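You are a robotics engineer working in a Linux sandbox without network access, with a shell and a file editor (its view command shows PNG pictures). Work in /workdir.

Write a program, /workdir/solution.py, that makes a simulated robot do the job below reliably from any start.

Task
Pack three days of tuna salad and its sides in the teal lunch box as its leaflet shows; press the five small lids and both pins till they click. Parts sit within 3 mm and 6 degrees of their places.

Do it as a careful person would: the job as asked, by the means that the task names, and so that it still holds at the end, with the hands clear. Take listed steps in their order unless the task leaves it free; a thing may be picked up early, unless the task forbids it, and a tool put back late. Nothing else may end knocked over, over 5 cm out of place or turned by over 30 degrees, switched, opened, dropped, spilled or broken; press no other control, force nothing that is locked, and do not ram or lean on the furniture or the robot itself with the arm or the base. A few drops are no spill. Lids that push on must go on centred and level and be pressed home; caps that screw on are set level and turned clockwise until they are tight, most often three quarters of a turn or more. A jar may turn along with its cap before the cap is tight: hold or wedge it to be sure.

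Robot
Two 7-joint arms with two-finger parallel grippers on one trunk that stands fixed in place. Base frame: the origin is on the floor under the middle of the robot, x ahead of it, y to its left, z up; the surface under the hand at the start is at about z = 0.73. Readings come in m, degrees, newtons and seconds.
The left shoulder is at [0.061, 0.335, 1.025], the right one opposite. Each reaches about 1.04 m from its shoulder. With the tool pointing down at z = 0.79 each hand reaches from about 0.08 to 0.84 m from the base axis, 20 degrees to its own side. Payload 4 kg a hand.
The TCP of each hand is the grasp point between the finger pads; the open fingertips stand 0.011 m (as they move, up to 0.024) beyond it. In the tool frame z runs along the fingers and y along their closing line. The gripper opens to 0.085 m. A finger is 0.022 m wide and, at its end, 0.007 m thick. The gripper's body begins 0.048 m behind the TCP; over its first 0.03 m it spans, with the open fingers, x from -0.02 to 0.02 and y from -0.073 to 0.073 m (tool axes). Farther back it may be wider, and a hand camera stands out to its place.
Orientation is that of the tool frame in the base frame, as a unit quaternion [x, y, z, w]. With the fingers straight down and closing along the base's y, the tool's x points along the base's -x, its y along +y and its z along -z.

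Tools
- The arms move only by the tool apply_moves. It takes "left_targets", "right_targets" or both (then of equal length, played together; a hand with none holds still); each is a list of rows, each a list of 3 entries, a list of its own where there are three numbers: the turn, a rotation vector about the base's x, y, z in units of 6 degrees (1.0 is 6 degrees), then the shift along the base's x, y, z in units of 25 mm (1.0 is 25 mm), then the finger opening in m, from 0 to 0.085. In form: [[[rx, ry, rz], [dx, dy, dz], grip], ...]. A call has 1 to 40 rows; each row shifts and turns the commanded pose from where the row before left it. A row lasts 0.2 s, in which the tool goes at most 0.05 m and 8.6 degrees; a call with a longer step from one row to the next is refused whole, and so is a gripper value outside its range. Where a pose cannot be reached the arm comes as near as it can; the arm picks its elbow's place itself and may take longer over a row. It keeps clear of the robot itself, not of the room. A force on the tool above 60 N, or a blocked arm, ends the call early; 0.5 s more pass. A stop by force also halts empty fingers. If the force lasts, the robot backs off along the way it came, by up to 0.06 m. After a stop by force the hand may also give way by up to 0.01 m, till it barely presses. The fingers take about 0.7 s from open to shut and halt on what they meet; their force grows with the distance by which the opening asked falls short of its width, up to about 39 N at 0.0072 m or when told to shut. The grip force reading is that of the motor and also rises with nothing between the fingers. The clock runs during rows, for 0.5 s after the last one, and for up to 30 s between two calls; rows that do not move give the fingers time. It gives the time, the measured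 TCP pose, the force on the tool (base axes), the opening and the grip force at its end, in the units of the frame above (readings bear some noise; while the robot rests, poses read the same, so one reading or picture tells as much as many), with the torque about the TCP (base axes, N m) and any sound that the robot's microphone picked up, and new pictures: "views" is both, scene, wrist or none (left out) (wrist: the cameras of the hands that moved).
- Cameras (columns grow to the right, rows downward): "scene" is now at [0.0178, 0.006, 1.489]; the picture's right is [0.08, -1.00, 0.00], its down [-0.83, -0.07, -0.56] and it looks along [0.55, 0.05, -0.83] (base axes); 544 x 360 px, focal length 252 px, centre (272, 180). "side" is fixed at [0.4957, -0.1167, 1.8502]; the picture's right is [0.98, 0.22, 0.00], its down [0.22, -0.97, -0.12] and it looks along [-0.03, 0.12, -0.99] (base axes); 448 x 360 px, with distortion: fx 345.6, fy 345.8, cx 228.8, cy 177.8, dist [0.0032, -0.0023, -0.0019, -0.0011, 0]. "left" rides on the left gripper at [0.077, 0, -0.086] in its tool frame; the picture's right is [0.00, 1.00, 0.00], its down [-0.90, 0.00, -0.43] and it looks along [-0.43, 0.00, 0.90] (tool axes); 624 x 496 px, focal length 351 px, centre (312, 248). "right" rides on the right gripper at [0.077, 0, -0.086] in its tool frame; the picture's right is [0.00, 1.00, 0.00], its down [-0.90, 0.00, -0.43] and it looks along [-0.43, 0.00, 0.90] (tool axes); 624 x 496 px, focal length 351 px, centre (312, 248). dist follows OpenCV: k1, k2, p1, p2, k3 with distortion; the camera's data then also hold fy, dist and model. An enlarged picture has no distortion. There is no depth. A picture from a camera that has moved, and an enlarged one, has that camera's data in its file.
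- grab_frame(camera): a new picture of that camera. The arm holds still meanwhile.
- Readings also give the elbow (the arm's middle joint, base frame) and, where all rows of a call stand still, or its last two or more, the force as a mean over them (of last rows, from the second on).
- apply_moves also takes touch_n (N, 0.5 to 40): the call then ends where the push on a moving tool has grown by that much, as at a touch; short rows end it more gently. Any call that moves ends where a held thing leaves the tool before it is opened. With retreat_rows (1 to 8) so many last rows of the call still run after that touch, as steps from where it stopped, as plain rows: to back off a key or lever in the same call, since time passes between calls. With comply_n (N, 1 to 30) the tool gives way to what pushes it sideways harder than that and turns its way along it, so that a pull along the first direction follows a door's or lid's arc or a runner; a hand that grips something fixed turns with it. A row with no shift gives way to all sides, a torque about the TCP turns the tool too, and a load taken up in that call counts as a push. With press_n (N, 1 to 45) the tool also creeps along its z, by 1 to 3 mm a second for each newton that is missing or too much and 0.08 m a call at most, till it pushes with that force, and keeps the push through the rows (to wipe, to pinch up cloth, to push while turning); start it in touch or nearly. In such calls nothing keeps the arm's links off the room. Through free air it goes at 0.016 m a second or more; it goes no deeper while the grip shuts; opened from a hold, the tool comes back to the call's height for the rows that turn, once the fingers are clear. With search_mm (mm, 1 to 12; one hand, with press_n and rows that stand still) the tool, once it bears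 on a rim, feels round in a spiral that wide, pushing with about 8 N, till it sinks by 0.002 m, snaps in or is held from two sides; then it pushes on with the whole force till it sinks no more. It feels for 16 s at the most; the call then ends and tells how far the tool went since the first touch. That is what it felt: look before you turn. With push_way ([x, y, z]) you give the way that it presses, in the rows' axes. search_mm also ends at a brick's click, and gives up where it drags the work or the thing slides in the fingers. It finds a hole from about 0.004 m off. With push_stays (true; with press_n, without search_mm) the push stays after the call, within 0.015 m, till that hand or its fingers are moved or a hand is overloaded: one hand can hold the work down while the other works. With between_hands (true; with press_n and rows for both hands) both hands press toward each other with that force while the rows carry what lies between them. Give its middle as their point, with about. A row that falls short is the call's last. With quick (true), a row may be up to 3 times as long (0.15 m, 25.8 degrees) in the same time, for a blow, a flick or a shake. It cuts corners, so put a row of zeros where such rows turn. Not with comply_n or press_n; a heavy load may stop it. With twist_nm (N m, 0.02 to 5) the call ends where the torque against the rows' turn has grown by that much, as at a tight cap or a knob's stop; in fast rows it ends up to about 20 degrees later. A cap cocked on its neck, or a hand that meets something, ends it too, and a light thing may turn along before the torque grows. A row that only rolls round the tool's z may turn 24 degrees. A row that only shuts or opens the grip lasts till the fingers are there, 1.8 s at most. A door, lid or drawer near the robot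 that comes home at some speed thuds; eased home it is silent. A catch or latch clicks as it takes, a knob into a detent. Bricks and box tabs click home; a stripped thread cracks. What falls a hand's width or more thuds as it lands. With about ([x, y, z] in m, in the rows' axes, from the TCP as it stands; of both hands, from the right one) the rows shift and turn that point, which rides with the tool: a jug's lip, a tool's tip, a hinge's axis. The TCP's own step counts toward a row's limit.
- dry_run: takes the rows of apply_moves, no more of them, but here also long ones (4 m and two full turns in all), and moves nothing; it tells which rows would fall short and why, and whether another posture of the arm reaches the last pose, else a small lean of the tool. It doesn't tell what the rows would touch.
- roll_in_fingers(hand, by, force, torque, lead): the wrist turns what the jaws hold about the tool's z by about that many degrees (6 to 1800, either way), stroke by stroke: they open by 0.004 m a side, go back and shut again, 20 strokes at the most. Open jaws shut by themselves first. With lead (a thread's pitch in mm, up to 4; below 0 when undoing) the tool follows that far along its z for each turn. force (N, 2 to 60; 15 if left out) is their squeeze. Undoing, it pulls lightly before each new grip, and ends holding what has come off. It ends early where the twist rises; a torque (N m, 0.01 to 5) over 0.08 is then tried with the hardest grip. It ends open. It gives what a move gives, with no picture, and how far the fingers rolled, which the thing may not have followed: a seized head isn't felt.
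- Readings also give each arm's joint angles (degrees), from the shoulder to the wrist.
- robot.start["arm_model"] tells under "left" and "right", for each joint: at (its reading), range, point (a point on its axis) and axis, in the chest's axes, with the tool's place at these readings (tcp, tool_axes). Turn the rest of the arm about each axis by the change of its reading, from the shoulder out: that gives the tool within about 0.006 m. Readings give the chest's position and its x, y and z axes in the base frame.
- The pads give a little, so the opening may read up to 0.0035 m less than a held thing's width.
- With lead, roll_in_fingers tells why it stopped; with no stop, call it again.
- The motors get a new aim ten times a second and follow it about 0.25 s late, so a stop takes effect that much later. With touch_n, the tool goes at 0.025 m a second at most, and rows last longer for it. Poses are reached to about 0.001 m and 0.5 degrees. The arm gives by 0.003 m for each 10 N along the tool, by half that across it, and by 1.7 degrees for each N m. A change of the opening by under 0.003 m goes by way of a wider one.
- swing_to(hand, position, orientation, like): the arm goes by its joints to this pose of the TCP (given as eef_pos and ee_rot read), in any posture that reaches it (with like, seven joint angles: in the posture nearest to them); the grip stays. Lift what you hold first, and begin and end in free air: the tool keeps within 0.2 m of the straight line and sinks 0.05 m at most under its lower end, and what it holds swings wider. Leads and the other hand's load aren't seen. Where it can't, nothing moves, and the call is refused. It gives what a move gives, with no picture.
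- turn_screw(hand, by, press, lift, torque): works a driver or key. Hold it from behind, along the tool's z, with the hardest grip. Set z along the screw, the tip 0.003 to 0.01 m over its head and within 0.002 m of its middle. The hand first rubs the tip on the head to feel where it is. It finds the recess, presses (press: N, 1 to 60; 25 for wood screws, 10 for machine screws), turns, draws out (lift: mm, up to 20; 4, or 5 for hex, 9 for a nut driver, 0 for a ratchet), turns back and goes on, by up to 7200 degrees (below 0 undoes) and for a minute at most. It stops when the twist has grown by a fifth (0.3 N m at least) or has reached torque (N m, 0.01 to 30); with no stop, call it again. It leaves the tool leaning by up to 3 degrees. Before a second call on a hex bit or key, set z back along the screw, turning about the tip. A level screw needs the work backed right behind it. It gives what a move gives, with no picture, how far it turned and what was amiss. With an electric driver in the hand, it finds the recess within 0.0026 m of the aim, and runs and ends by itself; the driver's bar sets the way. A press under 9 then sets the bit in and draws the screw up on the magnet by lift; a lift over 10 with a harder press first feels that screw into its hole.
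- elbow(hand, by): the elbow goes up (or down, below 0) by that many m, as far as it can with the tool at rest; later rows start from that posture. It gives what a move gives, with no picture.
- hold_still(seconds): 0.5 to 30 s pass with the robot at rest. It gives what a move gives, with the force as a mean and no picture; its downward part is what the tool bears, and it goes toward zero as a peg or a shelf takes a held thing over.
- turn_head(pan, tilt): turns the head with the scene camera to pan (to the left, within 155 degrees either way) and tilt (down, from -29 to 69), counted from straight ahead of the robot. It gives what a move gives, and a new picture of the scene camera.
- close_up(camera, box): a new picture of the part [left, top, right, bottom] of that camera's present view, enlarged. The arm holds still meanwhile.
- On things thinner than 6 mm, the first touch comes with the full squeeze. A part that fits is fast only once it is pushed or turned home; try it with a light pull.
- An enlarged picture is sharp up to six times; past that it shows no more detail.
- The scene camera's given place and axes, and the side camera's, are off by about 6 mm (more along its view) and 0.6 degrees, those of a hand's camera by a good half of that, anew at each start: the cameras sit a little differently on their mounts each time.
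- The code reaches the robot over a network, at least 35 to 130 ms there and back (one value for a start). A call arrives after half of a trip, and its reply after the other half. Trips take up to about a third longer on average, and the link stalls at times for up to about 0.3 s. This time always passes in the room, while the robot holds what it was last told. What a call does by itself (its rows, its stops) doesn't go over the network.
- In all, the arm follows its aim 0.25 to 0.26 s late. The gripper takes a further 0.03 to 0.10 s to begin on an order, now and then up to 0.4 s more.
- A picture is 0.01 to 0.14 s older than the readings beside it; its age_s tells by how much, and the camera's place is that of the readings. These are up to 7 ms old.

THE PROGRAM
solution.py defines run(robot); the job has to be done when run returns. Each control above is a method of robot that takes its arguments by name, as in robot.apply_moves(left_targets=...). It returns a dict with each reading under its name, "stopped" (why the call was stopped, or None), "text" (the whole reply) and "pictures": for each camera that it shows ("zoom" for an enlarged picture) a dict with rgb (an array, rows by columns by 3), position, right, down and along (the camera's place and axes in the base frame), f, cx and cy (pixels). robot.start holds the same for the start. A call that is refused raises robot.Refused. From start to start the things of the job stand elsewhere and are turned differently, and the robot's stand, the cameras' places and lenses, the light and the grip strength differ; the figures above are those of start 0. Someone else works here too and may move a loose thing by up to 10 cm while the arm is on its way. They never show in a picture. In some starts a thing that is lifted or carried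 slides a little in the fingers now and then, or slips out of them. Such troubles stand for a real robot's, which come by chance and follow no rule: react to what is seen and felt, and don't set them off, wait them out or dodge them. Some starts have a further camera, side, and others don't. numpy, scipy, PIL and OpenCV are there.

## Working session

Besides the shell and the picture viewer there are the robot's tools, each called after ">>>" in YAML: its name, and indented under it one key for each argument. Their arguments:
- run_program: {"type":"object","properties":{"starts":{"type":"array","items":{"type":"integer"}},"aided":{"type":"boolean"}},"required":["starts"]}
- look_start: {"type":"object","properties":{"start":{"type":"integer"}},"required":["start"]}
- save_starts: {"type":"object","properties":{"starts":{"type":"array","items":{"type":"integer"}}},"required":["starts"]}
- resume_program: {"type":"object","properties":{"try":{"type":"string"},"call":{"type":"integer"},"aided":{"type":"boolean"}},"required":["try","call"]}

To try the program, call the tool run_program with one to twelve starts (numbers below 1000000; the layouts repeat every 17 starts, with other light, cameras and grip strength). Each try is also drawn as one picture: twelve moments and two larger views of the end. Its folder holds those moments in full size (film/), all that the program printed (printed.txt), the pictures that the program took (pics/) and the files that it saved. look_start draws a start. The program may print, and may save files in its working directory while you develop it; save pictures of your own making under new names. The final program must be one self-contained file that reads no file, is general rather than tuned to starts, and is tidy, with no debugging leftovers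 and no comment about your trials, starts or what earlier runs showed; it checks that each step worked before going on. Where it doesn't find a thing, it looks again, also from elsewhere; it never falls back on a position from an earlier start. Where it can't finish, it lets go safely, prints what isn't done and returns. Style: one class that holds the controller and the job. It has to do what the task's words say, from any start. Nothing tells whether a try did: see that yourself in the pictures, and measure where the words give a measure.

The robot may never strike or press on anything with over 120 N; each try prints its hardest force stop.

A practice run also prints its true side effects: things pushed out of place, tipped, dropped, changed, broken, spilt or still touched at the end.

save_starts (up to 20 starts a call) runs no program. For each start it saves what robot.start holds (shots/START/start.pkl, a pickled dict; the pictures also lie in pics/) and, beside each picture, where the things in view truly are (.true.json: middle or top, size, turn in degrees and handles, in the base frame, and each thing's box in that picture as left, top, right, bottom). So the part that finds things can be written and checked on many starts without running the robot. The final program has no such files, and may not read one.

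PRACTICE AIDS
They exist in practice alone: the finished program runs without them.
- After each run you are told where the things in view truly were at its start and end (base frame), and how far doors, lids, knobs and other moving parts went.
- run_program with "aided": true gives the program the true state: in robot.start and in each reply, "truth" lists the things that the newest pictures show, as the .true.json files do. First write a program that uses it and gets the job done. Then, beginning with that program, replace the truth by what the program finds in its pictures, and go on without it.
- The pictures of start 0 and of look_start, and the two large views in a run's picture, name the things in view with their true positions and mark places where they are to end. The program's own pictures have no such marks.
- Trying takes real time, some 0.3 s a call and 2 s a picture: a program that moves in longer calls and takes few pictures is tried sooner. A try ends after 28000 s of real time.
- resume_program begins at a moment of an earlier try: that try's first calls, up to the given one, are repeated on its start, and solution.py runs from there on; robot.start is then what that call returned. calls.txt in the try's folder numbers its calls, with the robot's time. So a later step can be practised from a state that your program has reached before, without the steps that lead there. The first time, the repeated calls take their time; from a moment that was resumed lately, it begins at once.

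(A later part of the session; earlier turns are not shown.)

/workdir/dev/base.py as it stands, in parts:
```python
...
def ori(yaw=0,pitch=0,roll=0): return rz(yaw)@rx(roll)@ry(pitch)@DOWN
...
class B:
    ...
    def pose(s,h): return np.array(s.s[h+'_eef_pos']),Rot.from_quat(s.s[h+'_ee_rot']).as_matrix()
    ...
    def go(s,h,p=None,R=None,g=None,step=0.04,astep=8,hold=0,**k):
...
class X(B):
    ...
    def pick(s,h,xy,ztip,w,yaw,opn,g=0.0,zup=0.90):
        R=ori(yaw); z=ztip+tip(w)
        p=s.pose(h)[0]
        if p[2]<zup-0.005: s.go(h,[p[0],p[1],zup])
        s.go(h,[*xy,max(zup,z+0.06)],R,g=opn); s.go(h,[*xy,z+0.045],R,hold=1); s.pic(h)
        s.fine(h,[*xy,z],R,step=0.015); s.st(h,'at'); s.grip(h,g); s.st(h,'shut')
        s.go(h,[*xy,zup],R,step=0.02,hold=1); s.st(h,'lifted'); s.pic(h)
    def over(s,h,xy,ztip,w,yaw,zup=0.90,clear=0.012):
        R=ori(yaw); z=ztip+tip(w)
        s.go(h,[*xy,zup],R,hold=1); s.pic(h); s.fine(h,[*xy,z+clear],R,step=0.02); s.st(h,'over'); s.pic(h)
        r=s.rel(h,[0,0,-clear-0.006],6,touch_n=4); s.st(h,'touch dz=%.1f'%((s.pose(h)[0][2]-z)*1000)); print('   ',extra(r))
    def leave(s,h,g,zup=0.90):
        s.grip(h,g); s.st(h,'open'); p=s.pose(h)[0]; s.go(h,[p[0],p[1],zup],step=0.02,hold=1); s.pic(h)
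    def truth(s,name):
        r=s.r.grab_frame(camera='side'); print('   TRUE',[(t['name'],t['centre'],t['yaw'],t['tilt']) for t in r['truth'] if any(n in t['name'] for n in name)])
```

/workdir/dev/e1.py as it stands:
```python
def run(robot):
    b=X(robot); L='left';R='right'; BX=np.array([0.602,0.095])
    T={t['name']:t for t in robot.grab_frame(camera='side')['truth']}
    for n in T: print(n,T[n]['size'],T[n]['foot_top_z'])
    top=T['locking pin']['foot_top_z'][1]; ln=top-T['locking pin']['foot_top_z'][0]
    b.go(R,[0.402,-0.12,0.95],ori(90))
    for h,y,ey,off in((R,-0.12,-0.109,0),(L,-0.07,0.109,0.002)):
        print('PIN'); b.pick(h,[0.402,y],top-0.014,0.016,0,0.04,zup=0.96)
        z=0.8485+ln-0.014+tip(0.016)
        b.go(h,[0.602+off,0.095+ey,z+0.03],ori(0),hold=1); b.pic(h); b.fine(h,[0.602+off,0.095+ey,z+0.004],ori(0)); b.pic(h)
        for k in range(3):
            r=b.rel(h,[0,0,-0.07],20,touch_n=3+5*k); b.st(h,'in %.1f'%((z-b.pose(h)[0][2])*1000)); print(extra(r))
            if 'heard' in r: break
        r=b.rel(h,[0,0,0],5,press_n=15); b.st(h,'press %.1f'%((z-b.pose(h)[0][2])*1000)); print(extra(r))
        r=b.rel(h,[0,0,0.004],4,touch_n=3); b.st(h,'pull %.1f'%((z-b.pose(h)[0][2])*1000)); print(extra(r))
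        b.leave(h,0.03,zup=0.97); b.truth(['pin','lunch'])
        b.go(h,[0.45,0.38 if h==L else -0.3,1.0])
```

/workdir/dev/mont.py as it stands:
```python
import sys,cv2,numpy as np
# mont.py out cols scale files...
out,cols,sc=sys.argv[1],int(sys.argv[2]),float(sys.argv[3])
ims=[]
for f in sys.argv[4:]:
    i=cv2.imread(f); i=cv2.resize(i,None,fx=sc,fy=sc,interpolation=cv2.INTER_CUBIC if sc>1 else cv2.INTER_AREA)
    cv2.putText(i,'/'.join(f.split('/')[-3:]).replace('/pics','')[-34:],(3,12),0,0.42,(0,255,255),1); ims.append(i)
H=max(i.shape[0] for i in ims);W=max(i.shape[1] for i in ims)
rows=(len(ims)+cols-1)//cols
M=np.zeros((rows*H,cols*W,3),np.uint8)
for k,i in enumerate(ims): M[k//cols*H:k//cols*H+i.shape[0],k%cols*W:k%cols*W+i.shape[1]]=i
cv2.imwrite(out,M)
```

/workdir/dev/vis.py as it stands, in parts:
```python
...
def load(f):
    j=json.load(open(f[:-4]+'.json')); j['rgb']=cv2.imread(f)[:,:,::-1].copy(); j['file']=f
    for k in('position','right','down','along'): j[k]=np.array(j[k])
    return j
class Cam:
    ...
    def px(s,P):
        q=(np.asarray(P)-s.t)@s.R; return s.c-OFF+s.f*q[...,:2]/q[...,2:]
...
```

>>> resume_program:
  try: "009_start0"
  call: 231
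  aided: true

```text
start 0: the program crashed; ended at 246 s after 1 calls; force stops 0; side effects: none; picture: runs/010_start0/film.png
truly, at the start (base frame, m): teal lunch box middle [0.602, 0.095, 0.771], turned -90.0 degrees; ice pack middle [0.488, 0.12, 0.764], turned -90.0 degrees; tuna salad tub middle [0.652, -0.09, 0.762], turned -90.0 degrees; tuna salad tub middle [0.609, -0.354, 0.75], turned 131.0 degrees; tuna salad tub middle [0.738, -0.285, 0.75], turned -152.0 degrees; green upper tier middle [0.624, 0.37, 0.765], turned -90.0 degrees; tier divider middle [0.39, 0.125, 0.765], turned 0.0 degrees; tier divider middle [0.43, 0.125, 0.765], turned 0.0 degrees; mayonnaise pot middle [0.583, -0.08, 0.759], turned 84.0 degrees; mustard pot middle [0.377, -0.252, 0.759], turned 72.0 degrees; diced celery pot middle [0.66, -0.179, 0.759], turned -86.0 degrees; diced onion pot middle [0.38, -0.361, 0.747], turned 52.0 degrees; cracker stack middle [0.432, -0.005, 0.761], turned -90.0 degrees; lunch box lid middle [0.452, 0.37, 0.758], turned -90.0 degrees; salad tub lid middle [0.735, -0.16, 0.741], turned -5.0 degrees; salad tub lid middle [0.56, -0.178, 0.747], turned -90.0 degrees
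truly, at the end (base frame, m): teal lunch box middle [0.602, 0.095, 0.771], turned -90.0 degrees; tuna salad tub middle [0.738, -0.285, 0.75], turned -152.0 degrees; green upper tier middle [0.603, 0.096, 0.817], turned -90.0 degrees; tier divider middle [0.603, 0.063, 0.819], turned -90.0 degrees; tier divider middle [0.603, 0.129, 0.819], turned -90.0 degrees; mayonnaise pot middle [0.572, 0.029, 0.817], turned 47.0 degrees; mustard pot middle [0.377, -0.252, 0.759], turned 72.0 degrees; diced celery pot middle [0.66, -0.179, 0.759], turned -86.0 degrees; diced onion pot middle [0.38, -0.361, 0.747], turned 52.0 degrees; cracker stack middle [0.603, 0.094, 0.819], turned -90.0 degrees; lunch box lid middle [0.456, 0.371, 0.758], turned -90.0 degrees; salad tub lid middle [0.735, -0.16, 0.741], turned -5.0 degrees; salad tub lid middle [0.512, -0.339, 0.741], turned 75.0 degrees; sauce pot lid middle [0.474, -0.222, 0.747], turned 28.0 degrees; sauce pot lid middle [0.572, 0.029, 0.833], turned 146.0 degrees; locking pin middle [0.402, -0.07, 0.782], turned -90.0 degrees
teal lunch box [0.239, 0.14, 0.058] [0.742, 0.8]
ice pack [0.15, 0.024, 0.044] [0.747, 0.791]
tuna salad tub [0.054, 0.054, 0.041] [0.73, 0.771]
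green upper tier [0.239, 0.14, 0.047] [0.794, 0.841]
tier divider [0.003, 0.133, 0.039] [0.8, 0.839]
mayonnaise pot [0.036, 0.036, 0.034] [0.8, 0.834]
mustard pot [0.036, 0.036, 0.034] [0.742, 0.776]
diced celery pot [0.036, 0.036, 0.034] [0.742, 0.776]
diced onion pot [0.036, 0.036, 0.034] [0.73, 0.764]
cracker stack [0.032, 0.1, 0.037] [0.8, 0.837]
lunch box lid [0.239, 0.148, 0.033] [0.742, 0.775]
salad tub lid [0.059, 0.059, 0.01] [0.782, 0.791]
Traceback (most recent call last):
  File "solution.py", line 77, in run
    top=T['locking pin']['foot_top_z'][1]; ln=top-T['locking pin']['foot_top_z'][0]
        ~^^^^^^^^^^^^^^^
KeyError: 'locking pin'
```

```bash
cd /workdir; d=$(ls -d runs/* | tail -1); head -n 26 $d/printed.txt | cut -c1-200; python3 dev/mont.py /tmp/z.png 5 0.6 $(ls $d/pics/*{left,right}.png | grep -v /000_ | sort)
```

```text
teal lunch box [0.239, 0.14, 0.058] [0.742, 0.8]
ice pack [0.15, 0.024, 0.044] [0.747, 0.791]
tuna salad tub [0.054, 0.054, 0.041] [0.73, 0.771]
green upper tier [0.239, 0.14, 0.047] [0.794, 0.841]
tier divider [0.003, 0.133, 0.039] [0.8, 0.839]
mayonnaise pot [0.036, 0.036, 0.034] [0.8, 0.834]
mustard pot [0.036, 0.036, 0.034] [0.742, 0.776]
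diced celery pot [0.036, 0.036, 0.034] [0.742, 0.776]
diced onion pot [0.036, 0.036, 0.034] [0.73, 0.764]
cracker stack [0.032, 0.1, 0.037] [0.8, 0.837]
lunch box lid [0.239, 0.148, 0.033] [0.742, 0.775]
salad tub lid [0.059, 0.059, 0.01] [0.782, 0.791]
Traceback (most recent call last):
  File "solution.py", line 77, in run
    top=T['locking pin']['foot_top_z'][1]; ln=top-T['locking pin']['foot_top_z'][0]
        ~^^^^^^^^^^^^^^^
KeyError: 'locking pin'ls: cannot access 'runs/010_start0/pics/*left.png': No such file or directory
```

View /tmp/z.png

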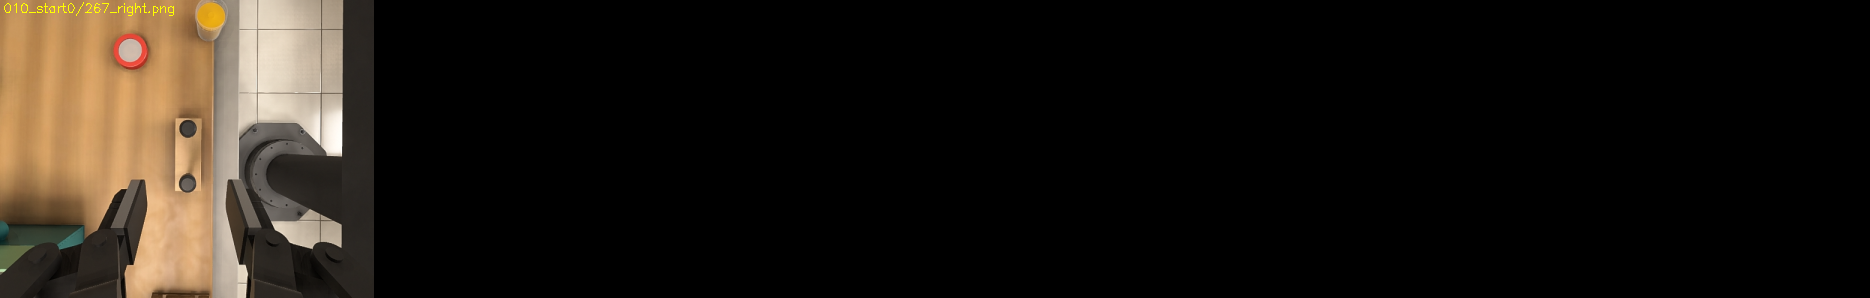

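```bash
cd /workdir; python3 - <<'E'
s=open('dev/e1.py').read()
s=s.replace("camera='side')['truth']}","camera='right')['truth']}")
s=s.replace("    b.go(R,[0.402,-0.12,0.95],ori(90))","""    b.go(R,[0.402,-0.2,0.95],ori(90))
    print('LID'); b.pick(L,[0.456,0.371],0.775-0.015,0.014,90,0.04,zup=0.92)
    b.over(L,BX,0.8675-0.015,0.014,90,zup=0.92,clear=0.02); b.leave(L,0.04,zup=0.98); b.truth(['lunch','green'])
    b.go(L,[0.45,0.38,1.0])""")
open('dev/e1.py','w').write(s)
E
cat dev/base.py dev/e1.py > solution.py
```

```text
(no output)
```

>>> resume_program:
  try: "009_start0"
  call: 231
  aided: true

```text
start 0: the program ran to its end; ended at 329 s after 73 calls; force stops 0; side effects: none; picture: runs/011_start0/film.png
truly, at the start (base frame, m): teal lunch box middle [0.602, 0.095, 0.771], turned -90.0 degrees; ice pack middle [0.488, 0.12, 0.764], turned -90.0 degrees; tuna salad tub middle [0.652, -0.09, 0.762], turned -90.0 degrees; tuna salad tub middle [0.609, -0.354, 0.75], turned 131.0 degrees; tuna salad tub middle [0.738, -0.285, 0.75], turned -152.0 degrees; green upper tier middle [0.624, 0.37, 0.765], turned -90.0 degrees; tier divider middle [0.39, 0.125, 0.765], turned 0.0 degrees; tier divider middle [0.43, 0.125, 0.765], turned 0.0 degrees; mayonnaise pot middle [0.583, -0.08, 0.759], turned 84.0 degrees; mustard pot middle [0.377, -0.252, 0.759], turned 72.0 degrees; diced celery pot middle [0.66, -0.179, 0.759], turned -86.0 degrees; diced onion pot middle [0.38, -0.361, 0.747], turned 52.0 degrees; cracker stack middle [0.432, -0.005, 0.761], turned -90.0 degrees; lunch box lid middle [0.452, 0.37, 0.758], turned -90.0 degrees; salad tub lid middle [0.735, -0.16, 0.741], turned -5.0 degrees; salad tub lid middle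 [0.56, -0.178, 0.747], turned -90.0 degrees
truly, at the end (base frame, m): teal lunch box middle [0.602, 0.095, 0.771], turned -90.0 degrees; tuna salad tub middle [0.738, -0.285, 0.75], turned -152.0 degrees; green upper tier middle [0.603, 0.096, 0.817], turned -90.0 degrees; mustard pot middle [0.377, -0.252, 0.759], turned 72.0 degrees; diced celery pot middle [0.66, -0.179, 0.759], turned -86.0 degrees; diced onion pot middle [0.38, -0.361, 0.747], turned 52.0 degrees; lunch box lid middle [0.603, 0.095, 0.851], turned -90.0 degrees; salad tub lid middle [0.735, -0.16, 0.741], turned -5.0 degrees; salad tub lid middle [0.512, -0.339, 0.741], turned 75.0 degrees; sauce pot lid middle [0.474, -0.222, 0.747], turned 28.0 degrees; locking pin middle [0.402, -0.07, 0.782], turned -90.0 degrees; locking pin middle [0.591, -0.021, 0.826], turned -89.0 degrees; pin holder middle [0.402, -0.095, 0.754], turned -90.0 degrees; divider holder middle [0.41, 0.125, 0.749], turned -90.0 degrees; pepper mill head middle [0.695, -0.402, 0.747], turned -90.0 degrees; mill top nut middle [0.65, -0.463, 0.738], turned -90.0 degrees
'stopped in row 4 (right hand): the force on the tool changed'}
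press 60.4 t 294.4 p [ 0.5911 -0.0208  0.8737] rv [ 0.5 -0.3  0.6] F [-4.3, -1.6, 15.1] T [-0.11, 0.1, 0.05] w 0.0159 39.1
{}
pull 60.3 t 295.4 p [ 0.5911 -0.0207  0.8738] rv [ 0.5 -0.2  0.7] F [-1.3, 0.3, -0.1] T [0.01, -0.01, 0.01] w 0.0159 38.7
{'stopped': 'stopped in row 2 (right hand): the force on the tool changed'}
open t 296.3 p [ 0.5911 -0.0207  0.8738] rv [ 0.5 -0.2  0.6] F [0.4, 0.0, 0.1] T [0.01, 0.0, 0.0] w 0.0305 0.1
   TRUE [('teal lunch box', [0.602, 0.095, 0.771], -90.0, 0), ('lunch box lid', [0.603, 0.095, 0.851], -90.0, 0), ('locking pin', [0.402, -0.07, 0.782], -90.0, 0), ('locking pin', [0.591, -0.021, 0.826], -89.0, 1), ('pin holder', [0.402, -0.095, 0.754], -90.0, 0), ('lunch box leaflet', [0.863, 0.168, 0.863], -97.0, 0)]
PIN
at t 306.6 p [ 0.4025 -0.0667  0.9614] rv [-0.2  0.   0.7] F [1.0, 0.3, 0.2] T [0.0, -0.04, 0.0] w 0.0404 0.0
shut t 307.7 p [ 0.4025 -0.0667  0.9613] rv [-0.2  0.   0.7] F [-0.9, -0.6, 0.0] T [0.01, 0.02, -0.03] w 0.0002 28.9
lifted t 308.5 p [ 0.4025 -0.0667  0.9614] rv [-0.2  0.   0.7] F [-0.6, -0.1, -0.3] T [0.0, 0.01, 0.01] w 0.0002 29.2
in 61.3 t 318.7 p [0.6037 0.2034 0.8728] rv [-0.1 -0.1  0.2] F [-0.5, -0.4, 2.0] T [-0.01, 0.01, -0.01] w 0.0002 28.5
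{'stopped': 'stopped in row 20 (left hand): the force on the tool changed'}
in 61.3 t 319.9 p [0.6036 0.2032 0.8728] rv [-0.1 -0.1  0.2] F [-0.8, -0.7, 1.1] T [-0.01, 0.02, -0.04] w 0.0002 28.6
{'stopped': 'stopped in row 3 (left hand): the force on the tool changed '}
in 61.3 t 321.2 p [0.6042 0.2032 0.8728] rv [-0.1 -0.1  0.2] F [-0.9, -0.4, 0.8] T [0.02, 0.03, -0.03] w 0.0002 28.9
{'stopped': 'stopped in row 4 (left hand): the force on the tool changed '}
press 61.3 t 322.8 p [0.6043 0.2034 0.8728] rv [ 0.  -0.2  0.1] F [-4.6, 2.4, 13.9] T [0.06, 0.22, -0.05] w 0.0002 28.8
{}
pull 61.2 t 323.8 p [0.6041 0.2034 0.8729] rv [-0.1 -0.1  0.2] F [-0.8, 0.2, 1.1] T [0.01, 0.03, -0.03] w 0.0002 28.6
{'stopped': 'stopped in row 2 (left hand): the force on the tool changed '}
open t 325.1 p [0.6041 0.2034 0.8728] rv [-0.1 -0.1  0.2] F [0.6, -1.4, 0.3] T [-0.02, 0.0, -0.03] w 0.0302 0.0
   TRUE [('teal lunch box', [0.602, 0.095, 0.771], -90.0, 0), ('lunch box lid', [0.603, 0.095, 0.851], -90.0, 0), ('locking pin', [0.402, -0.07, 0.782], -90.0, 0), ('locking pin', [0.591, -0.021, 0.826], -89.0, 1), ('lunch box leaflet', [0.863, 0.168, 0.863], -97.0, 0), ('pin holder', [0.402, -0.095, 0.754], -90.0, 0)]
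```

```bash
cd /workdir; d=$(ls -d runs/* | tail -1); head -n 36 $d/printed.txt | cut -c1-200; python3 dev/mont.py /tmp/z.png 5 0.6 $(ls $d/pics/*{left,right}.png | grep -v /000_ | sort | tail -n 10)
```

```text
teal lunch box [0.239, 0.14, 0.058] [0.742, 0.8]
tuna salad tub [0.054, 0.054, 0.041] [0.73, 0.771]
green upper tier [0.239, 0.14, 0.047] [0.794, 0.841]
tier divider [0.003, 0.133, 0.039] [0.8, 0.839]
mayonnaise pot [0.036, 0.036, 0.034] [0.8, 0.834]
mustard pot [0.036, 0.036, 0.034] [0.742, 0.776]
diced celery pot [0.036, 0.036, 0.034] [0.742, 0.776]
diced onion pot [0.036, 0.036, 0.034] [0.73, 0.764]
cracker stack [0.032, 0.1, 0.037] [0.8, 0.837]
lunch box lid [0.239, 0.148, 0.033] [0.742, 0.775]
salad tub lid [0.059, 0.059, 0.01] [0.729, 0.754]
sauce pot lid [0.041, 0.041, 0.01] [0.828, 0.837]
locking pin [0.016, 0.016, 0.075] [0.745, 0.82]
LID
at t 252.6 p [0.4563 0.3717 0.7844] rv [ 0.   0.  90.3] F [-0.6, 0.5, 0.4] T [-0.03, -0.01, -0.02] w 0.04 0.1
shut t 253.8 p [0.4566 0.3717 0.7845] rv [ 0.   0.  90.3] F [-0.5, -0.8, -0.1] T [0.03, -0.01, 0.02] w 0.0141 38.2
lifted t 255.9 p [0.4555 0.3715 0.9205] rv [-0.1 -0.3 89.7] F [-0.2, 0.2, -1.2] T [-0.01, -0.04, 0.01] w 0.0141 38.4
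over t 260.3 p [0.602  0.0953 0.8973] rv [-0.3  0.  89.8] F [0.7, 0.8, -1.2] T [0.03, -0.01, -0.06] w 0.0141 38.3
touch dz=0.6 t 262.2 p [0.6021 0.0954 0.8777] rv [ 0.  -0.1 90.1] F [0.2, 0.2, -1.0] T [0.03, 0.03, -0.03] w 0.0141 38.7
    {'stopped': 'stopped in row 6 (left hand): the force on the tool changed '}
open t 263.4 p [0.6023 0.0944 0.8773] rv [ 0.  -0.1 90.1] F [0.2, 0.6, 0.0] T [0.02, 0.02, 0.02] w 0.0404 0.0
   TRUE [('teal lunch box', [0.602, 0.095, 0.771], -90.0, 0), ('green upper tier', [0.603, 0.096, 0.817], -90.0, 0), ('lunch box lid', [0.602, 0.095, 0.851], -90.0, 0), ('lunch box leaflet', [0.863, 0
PIN
at t 276.2 p [ 0.4009 -0.1202  0.8309] rv [-0.1  0.   0. ] F [-0.4, 0.1, -0.3] T [-0.02, -0.01, 0.02] w 0.0398 0.0
shut t 277.4 p [ 0.401  -0.1201  0.8308] rv [-0.1  0.   0. ] F [0.3, -0.9, 0.3] T [-0.02, 0.03, -0.01] w 0.0159 39.1
lifted t 279.5 p [ 0.4027 -0.1201  0.9611] rv [ 0.  -0.1  0. ] F [0.0, 0.5, -0.1] T [0.02, 0.03, 0.0] w 0.0159 38.9
in 49.6 t 289.8 p [ 0.5909 -0.0213  0.8845] rv [ 0.3 -0.2  0.7] F [0.1, 0.7, -0.3] T [-0.03, 0.04, 0.01] w 0.0159 39.3
{'stopped': 'stopped in row 20 (right hand): the force on the tool change'}
in 60.1 t 291.4 p [ 0.5903 -0.0208  0.874 ] rv [ 0.3 -0.1  0.7] F [-1.4, 0.0, 0.5] T [-0.09, 0.1, -0.06] w 0.0159 38.9
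{'stopped': 'stopped in row 6 (right hand): the force on the tool changed'}
in 60.2 t 292.8 p [ 0.5906 -0.021   0.8739] rv [ 0.3 -0.2  0.6] F [0.1, 0.6, 0.4] T [-0.03, -0.01, -0.01] w 0.0159 38.7
{'stopped': 'stopped in row 4 (right hand): the force on the tool changed'}
press 60.4 t 294.4 p [ 0.5911 -0.0208  0.8737] rv [ 0.5 -0.3  0.6] F [-4.3, -1.6, 15.1] T [-0.11, 0.1, 0.05] w 0.0159 39.1
{}
pull 60.3 t 295.4 p [ 0.5911 -0.0207  0.8738] rv [ 0.5 -0.2  0.7] F [-1.3, 0.3, -0.1] T [0.01, -0.01, 0.01] w 0.0159 38.7
{'stopped': 'stopped in row 2 (right hand): the force on the tool changed'}
```

View /tmp/z.png

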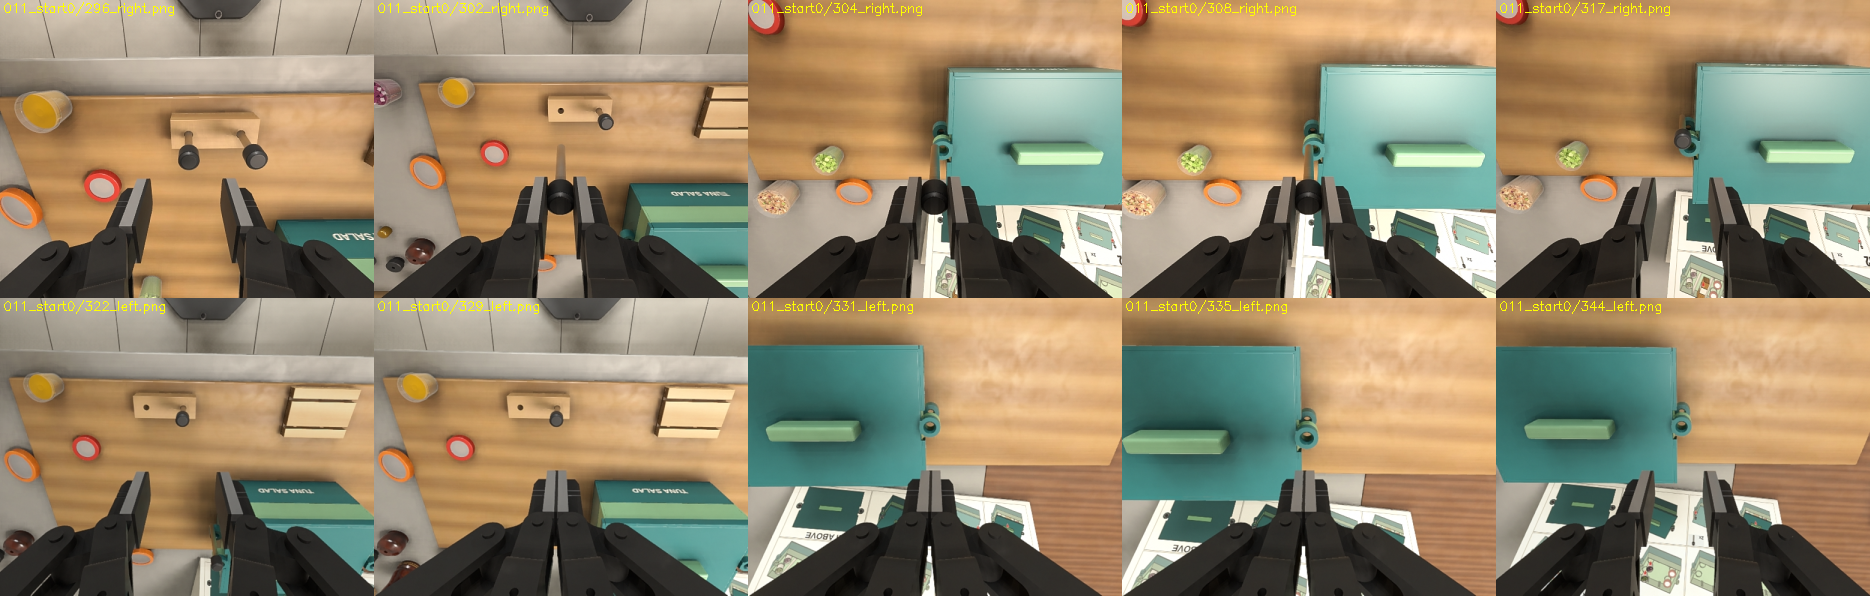

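```bash
cd /workdir
cat > dev/e1.py <<'E'
def run(robot):
    b=X(robot); L='left';R='right'
    def go(h,p,yaw=0,pitch=0):
        r=b.go(h,p,ori(yaw,pitch)); P,Rm=b.pose(h)
        print(h,p,yaw,'err',((P-p)*1000).round(0),np.degrees(Rot.from_matrix(Rm@ori(yaw,pitch).T).magnitude()).round(1),r[h+'_joint angles'],{k:v for k,v in r.items() if not (k.startswith(('left_','right_','chest','head','stopped')) or 'joints allow' in k or k in('text','pictures','time'))} or '')
    go(L,[0.45,0.38,1.0]); go(R,[0.402,-0.2,0.95],90); go(R,[0.402,-0.12,0.96]); go(R,[0.602,-0.014,0.964]); go(R,[0.602,-0.014,0.90])
    go(R,[0.45,-0.3,1.0]); go(L,[0.402,-0.07,0.96]); go(L,[0.402,-0.07,0.86]); go(L,[0.402,-0.07,0.86],90)
    go(R,[0.35,-0.55,1.0]); go(L,[0.402,-0.07,0.86],90); go(L,[0.402,-0.12,0.86],90);go(L,[0.402,-0.07,0.86],0)
    go(L,[0.48,-0.1,0.86],45); go(L,[0.55,-0.1,0.86],90); go(L,[0.55,0.0,0.86],180); go(L,[0.3,0.1,0.86],180);go(L,[0.3,0.1,0.86],90);go(L,[0.3,0.28,0.86],90)
    go(L,[0.35,0.55,1.0],90)
    for p in ([0.3,-0.2,0.86],[0.3,-0.08,0.86],[0.35,0.08,0.86],[0.45,0.15,0.86],[0.55,0.1,0.86],[0.72,-0.1,0.86],[0.75,-0.35,0.86]):
        for yaw in (90,0,180): go(R,p,yaw)
E
cat dev/base.py dev/e1.py > solution.py
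```

```text
(no output)
```

>>> run_program:
  starts: [0]

```text
start 0: the program ran to its end; ended at 121 s after 41 calls; force stops 0; side effects: none; picture: runs/012_start0/film.png
truly, at the start (base frame, m): teal lunch box middle [0.602, 0.095, 0.771], turned -90.0 degrees; ice pack middle [0.488, 0.12, 0.764], turned -90.0 degrees; tuna salad tub middle [0.652, -0.09, 0.762], turned -90.0 degrees; tuna salad tub middle [0.609, -0.354, 0.75], turned 131.0 degrees; tuna salad tub middle [0.738, -0.285, 0.75], turned -152.0 degrees; green upper tier middle [0.624, 0.37, 0.765], turned -90.0 degrees; tier divider middle [0.39, 0.125, 0.765], turned 0.0 degrees; tier divider middle [0.43, 0.125, 0.765], turned 0.0 degrees; mayonnaise pot middle [0.583, -0.08, 0.759], turned 84.0 degrees; mustard pot middle [0.377, -0.252, 0.759], turned 72.0 degrees; diced celery pot middle [0.66, -0.179, 0.759], turned -86.0 degrees; diced onion pot middle [0.38, -0.361, 0.747], turned 52.0 degrees; cracker stack middle [0.432, -0.005, 0.761], turned -90.0 degrees; lunch box lid middle [0.452, 0.37, 0.758], turned -90.0 degrees; salad tub lid middle [0.735, -0.16, 0.741], turned -5.0 degrees; salad tub lid middle [0.56, -0.178, 0.747], turned -90.0 degrees
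truly, at the end (base frame, m): teal lunch box middle [0.602, 0.095, 0.771], turned -90.0 degrees; ice pack middle [0.488, 0.12, 0.764], turned -90.0 degrees; tuna salad tub middle [0.652, -0.09, 0.762], turned -90.0 degrees; tuna salad tub middle [0.609, -0.354, 0.75], turned 131.0 degrees; tuna salad tub middle [0.738, -0.285, 0.75], turned -152.0 degrees; green upper tier middle [0.624, 0.37, 0.765], turned -90.0 degrees; tier divider middle [0.39, 0.125, 0.765], turned 0.0 degrees; tier divider middle [0.43, 0.125, 0.765], turned 0.0 degrees; mayonnaise pot middle [0.583, -0.08, 0.759], turned 84.0 degrees; mustard pot middle [0.377, -0.252, 0.759], turned 72.0 degrees; diced celery pot middle [0.66, -0.179, 0.759], turned -86.0 degrees; diced onion pot middle [0.38, -0.361, 0.747], turned 52.0 degrees; cracker stack middle [0.432, -0.005, 0.761], turned -90.0 degrees; lunch box lid middle [0.452, 0.37, 0.758], turned -90.0 degrees; salad tub lid middle [0.735, -0.16, 0.741], turned -5.0 degrees; salad tub lid middle [0.56, -0.178, 0.747], turned -90.0 degrees
ht [0.3, -0.2, 0.86] 90 err [-2.  2. -2.] 0.5 [88.0, 40.3, 89.4, 134.5, -49.6, 57.5, -56.3] 
right [0.3, -0.2, 0.86] 0 err [ 1. -1.  0.] 0.3 [86.0, 59.0, 106.0, 134.6, -57.1, 78.7, -130.2] 
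right [0.3, -0.2, 0.86] 180 err [1. 1. 1.] 0.4 [79.6, 22.9, 66.3, 134.4, -32.9, 40.6, 11.2] 
right [0.3, -0.08, 0.86] 90 err [ 1.  0. -0.] 0.7 [90.4, 31.6, 61.8, 122.1, -37.6, 48.2, -96.0] 
right [0.3, -0.08, 0.86] 0 err [-0. -0. -1.] 0.5 [97.7, 42.4, 79.4, 122.9, -50.6, 59.3, -170.2] 
right [0.3, -0.08, 0.86] 180 err [-1. -0.  2.] 0.1 [69.2, 22.4, 30.1, 121.4, -17.2, 40.2, -27.6] 
right [0.35, 0.08, 0.86] 90 err [-1.  0. -0.] 0.5 [85.1, 45.3, 52.3, 91.9, -38.9, 62.7, -112.9] 
right [0.35, 0.08, 0.86] 0 err [ 1.  1. -1.] 2.7 [92.4, 85.5, 113.1, 92.3, -84.2, 112.5, -175.4] 
right [0.35, 0.08, 0.86] 180 err [ 0. -2.  1.] 0.4 [94.9, 62.0, 83.0, 92.8, -62.0, 82.2, -5.7] 
right [0.45, 0.15, 0.86] 90 err [ 0.  0. -0.] 0.2 [79.0, 72.7, 87.6, 62.8, -73.4, 95.7, -105.9] 
right [0.45, 0.15, 0.86] 0 err [ 0. -1. -0.] 18.6 [78.9, 80.1, 102.5, 63.2, -86.3, 105.3, -175.4] {'right hand out of reach, approached as far as the arm can': 'row 10 (row 10: joint 7 at its end (1 is at the shoulder); short by 0.001 m and 4.0 degrees)'}
right [0.45, 0.15, 0.86] 180 err [ 0. -0. -0.] 0.3 [78.8, 72.7, 87.5, 62.5, -73.3, 96.0, -15.5] 
right [0.55, 0.1, 0.86] 90 err [-1. -0. -1.] 0.5 [64.4, 75.6, 90.6, 51.1, -78.7, 99.8, -102.5] 
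right [0.55, 0.1, 0.86] 0 err [-1. -1.  1.] 15.7 [64.9, 77.9, 96.9, 52.1, -84.2, 102.6, -175.8] {'right hand out of reach, approached as far as the arm can': 'row 11 (row 11: joint 7 at its end (1 is at the shoulder); short by 0.0 m and 7.0 degrees)'}
right [0.55, 0.1, 0.86] 180 err [-1. -1.  1.] 0.6 [64.7, 76.4, 93.0, 51.6, -80.8, 100.9, -11.4] 
right [0.72, -0.1, 0.86] 90 err [-2.  1.  0.] 0.5 [34.0, 77.2, 91.6, 31.2, -84.6, 101.6, -92.5] 
right [0.72, -0.1, 0.86] 0 err [ 1. -1. -1.] 6.5 [33.3, 77.4, 91.8, 30.3, -85.2, 101.6, -175.7] {'right hand out of reach, approached as far as the arm can': 'row 12 (row 12: joint 7 at its end (1 is at the shoulder); short by 0.001 m and 7.0 degrees)'}
right [0.72, -0.1, 0.86] 180 err [ 1. -0.  1.] 0.4 [33.0, 77.0, 90.4, 29.5, -83.7, 101.4, -2.5] 
right [0.75, -0.35, 0.86] 90 err [ 0. -1. -2.] 0.2 [14.2, 77.2, 91.4, 34.6, -83.8, 101.5, -68.9] 
right [0.75, -0.35, 0.86] 0 err [0. 0. 1.] 0.4 [14.7, 76.8, 91.1, 35.1, -83.0, 101.2, -158.8] 
right [0.75, -0.35, 0.86] 180 err [-1.  0.  1.] 0.3 [14.8, 76.5, 90.1, 35.4, -82.0, 100.9, 21.4]
```

```bash
cd /workdir; d=$(ls -d runs/* | tail -1); head -n 21 $d/printed.txt | cut -c1-330
```

```text
left [0.45, 0.38, 1.0] 0 err [-0. -1.  2.] 0.2 [-35.9, 17.9, -37.4, 97.8, 11.5, 68.1, 175.5] 
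right [0.402, -0.2, 0.95] 90 err [ 1. -0. -0.] 0.2 [52.2, 16.2, 39.9, 110.1, -12.2, 58.0, -96.8] 
right [0.402, -0.12, 0.96] 0 err [ 1.  1. -0.] 0.5 [81.5, 33.2, 76.5, 103.5, -33.9, 71.0, -175.6] 
right [0.602, -0.014, 0.964] 0 err [-19.  -9.  -2.] 0.4 [55.4, 74.4, 113.0, 56.5, -89.2, 117.6, -175.4] {'right hand out of reach, approached as far as the arm can': 'row 6 (row 6: joint 6, 7 at its end (1 is at the shoulder); short by 0.02 m and 0.0 degrees)'}
right [0.602, -0.014, 0.9] 0 err [-12.  -3.  31.] 0.5 [56.7, 73.7, 104.3, 57.5, -83.6, 110.5, -175.7] {'right hand out of reach, approached as far as the arm can': 'row 2 (row 2: joint 7 at its end (1 is at the shoulder); short by 0.032 m and 1.0 degrees)'}
right [0.45, -0.3, 1.0] 0 err [ 3. -1. -0.] 0.4 [56.4, 52.6, 107.2, 100.4, -50.0, 97.0, -127.1] 
left [0.402, -0.07, 0.96] 0 err [ 3. 15.  2.] 0.1 [26.8, 37.4, -38.2, 77.5, 23.1, 73.0, 114.0] {'left hand out of reach, approached as far as the arm can': 'row 12 (row 12: the arm would meet the other arm; short by 0.014 m and 0.0 degrees)'}
left [0.402, -0.07, 0.86] 0 err [  3.  15. 101.] 0.0 [26.8, 37.4, -38.2, 77.7, 23.2, 72.7, 114.0] {'left hand out of reach, approached as far as the arm can': 'row 1 (row 1: the arm would meet the other arm; short by 0.032 m and 0.0 degrees)'}
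left [0.402, -0.07, 0.86] 90 err [ 3. 15. 99.] 89.4 [26.8, 37.4, -38.0, 77.8, 23.1, 72.5, 113.5] {'left hand out of reach, approached as far as the arm can': 'row 1 (row 1: the arm would meet the other arm; short by 0.008 m and 7.0 degrees)'}
right [0.35, -0.55, 1.0] 0 err [ 0. -2.  2.] 0.3 [21.7, 39.2, 99.4, 105.0, -39.0, 84.3, -94.9] 
left [0.402, -0.07, 0.86] 90 err [-1. -2. -2.] 0.2 [41.9, 41.0, -13.3, 84.5, 10.7, 55.9, 31.8] 
left [0.402, -0.12, 0.86] 90 err [-1. -1. -0.] 0.2 [45.6, 45.0, -13.3, 75.7, 10.6, 60.3, 29.7] 
left [0.402, -0.07, 0.86] 0 err [1. 3. 0.] 0.3 [28.8, 45.0, -35.9, 84.5, 28.6, 60.0, 108.9] 
left [0.48, -0.1, 0.86] 45 err [-0. -0.  0.] 0.3 [34.6, 51.4, -24.0, 65.2, 20.1, 67.5, 76.6] 
left [0.55, -0.1, 0.86] 90 err [ 1. -1. -0.] 0.6 [36.5, 57.2, -13.5, 49.7, 12.3, 74.0, 42.7] 
left [0.55, 0.0, 0.86] 180 err [-0.  0. -1.] 0.5 [36.7, 47.0, 5.9, 70.1, -4.8, 62.8, -30.8] 
left [0.3, 0.1, 0.86] 180 err [ 2. -1.  4.] 0.7 [47.5, 19.3, 4.8, 123.0, -2.4, 37.4, -40.6] 
left [0.3, 0.1, 0.86] 90 err [-1.  1. -3.] 0.7 [30.8, 21.4, -16.9, 123.0, 11.1, 36.9, 34.8] 
left [0.3, 0.28, 0.86] 90 err [-1.  0.  1.] 0.3 [-2.0, 11.8, -15.7, 137.0, 6.3, 31.7, 70.9] 
left [0.35, 0.55, 1.0] 90 err [-1.  0. -0.] 0.4 [-36.8, 10.6, 0.9, 103.7, -0.1, 65.9, 127.4] 
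right [0.3, -0.2, 0.86] 90 err [-2.  2. -2.] 0.5 [88.0, 40.3, 89.4, 134.5, -49.6, 57.5, -56.3] 
```

```bash
cd /workdir
cat > /tmp/c.py <<'E'
import sys; sys.path.insert(0,'/workdir/dev')
from vis import *
import pickle
rows=[]
names=['tuna salad tub','mayonnaise pot','mustard pot','diced celery pot','diced onion pot','salad tub lid']
for s in range(17):
    d=pickle.load(open(f'/workdir/shots/{s}/start.pkl','rb'))
    print(s,d['left_joint angles'],d['right_joint angles'])
    T={}
    for f in glob.glob(f'/workdir/shots/{s}/pics/*.true.json'):
        for t in json.load(open(f))['things']: T[(t['name'],tuple(t['centre']))]=t
    col=[]
    for n in names:
      for k,t in sorted(T.items(),key=lambda kt:-kt[1]['tilt']):
        if k[0]!=n: continue
        best=None
        for h in('right','left'):
            c=Cam(load(f'/workdir/shots/{s}/pics/000_{h}.png')); u,v=c.px(t['centre'])
            if 20<u<604 and 15<v<(470 if 200<u<430 else 310): best=cv2.getRectSubPix(c.rgb,(84,84),(float(u),float(v))); break
        col.append(cv2.resize(best,(110,110),interpolation=cv2.INTER_CUBIC) if best is not None else np.zeros((110,110,3),np.uint8))
    rows.append(np.vstack(col))
cv2.imwrite('/tmp/z.png',np.hstack(rows)[:,:,::-1])
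E
python3 /tmp/c.py
```

```text
0 [5.8, 32.8, -32.4, 71.2, 17.1, 80.7, 143.2] [36.4, 28.4, 64.0, 84.3, -25.5, 83.1, -152.1]
1 [-11.7, 23.8, -34.6, 89.4, 14.0, 71.2, 154.8] [-33.1, 20.7, -73.2, 87.8, 19.9, 86.2, 139.7]
2 [13.0, 21.4, -26.0, 77.9, 9.3, 82.7, 141.3] [-30.4, 35.2, -68.8, 90.5, 33.4, 77.5, 137.7]
3 [-11.0, 24.9, -38.2, 83.0, 15.5, 77.4, 152.0] [-9.5, 32.7, -47.9, 80.2, 24.2, 77.7, 141.0]
4 [14.2, 21.4, -25.0, 75.9, 8.9, 84.5, 141.5] [27.3, 25.8, 50.1, 91.7, -20.5, 72.2, -153.6]
5 [-1.0, 33.1, -40.1, 75.6, 21.1, 78.6, 141.5] [-43.9, 37.6, -85.9, 91.1, 37.6, 86.6, 136.5]
6 [-3.0, 21.8, -43.9, 84.4, 15.2, 79.9, 138.5] [-27.8, 26.7, -54.7, 92.0, 22.5, 73.1, 149.3]
7 [-17.2, 30.9, -45.5, 80.2, 22.0, 77.9, 151.2] [-30.1, 29.2, -67.1, 80.4, 26.8, 87.5, 144.6]
8 [-11.3, 19.5, -50.0, 84.7, 14.9, 82.8, 141.0] [-48.0, 35.5, -88.1, 89.8, 35.5, 89.0, 139.7]
9 [-4.9, 22.1, -27.2, 82.8, 10.1, 77.6, 157.2] [-13.7, 29.3, -49.2, 79.4, 22.0, 81.2, 144.8]
10 [36.6, 32.9, 68.2, 88.8, -30.8, 79.4, -145.8] [6.8, 22.4, -34.4, 80.2, 12.6, 81.2, 139.0]
11 [-42.8, 27.5, -72.3, 90.0, 26.4, 81.8, 148.5] [-6.4, 19.3, -43.5, 87.2, 13.4, 78.8, 141.9]
12 [-0.1, 18.6, -35.5, 87.0, 10.9, 77.9, 143.7] [29.2, 35.6, 52.9, 79.0, -28.2, 79.1, -156.3]
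13 [31.2, 24.0, 59.1, 84.9, -20.6, 82.6, -151.7] [34.1, 16.2, -10.9, 83.9, 3.1, 80.2, 135.0]
14 [-2.8, 13.1, -31.9, 84.2, 6.9, 84.7, 150.9] [1.3, 32.0, -36.6, 73.3, 18.7, 80.5, 143.3]
15 [13.7, 19.2, -22.4, 76.6, 7.2, 85.6, 144.5] [-42.0, 37.0, -84.1, 89.8, 36.9, 86.5, 136.8]
16 [-41.0, 41.8, -79.7, 89.6, 41.4, 83.3, 138.8] [-23.7, 31.7, -63.4, 81.0, 28.2, 84.2, 141.2]
```

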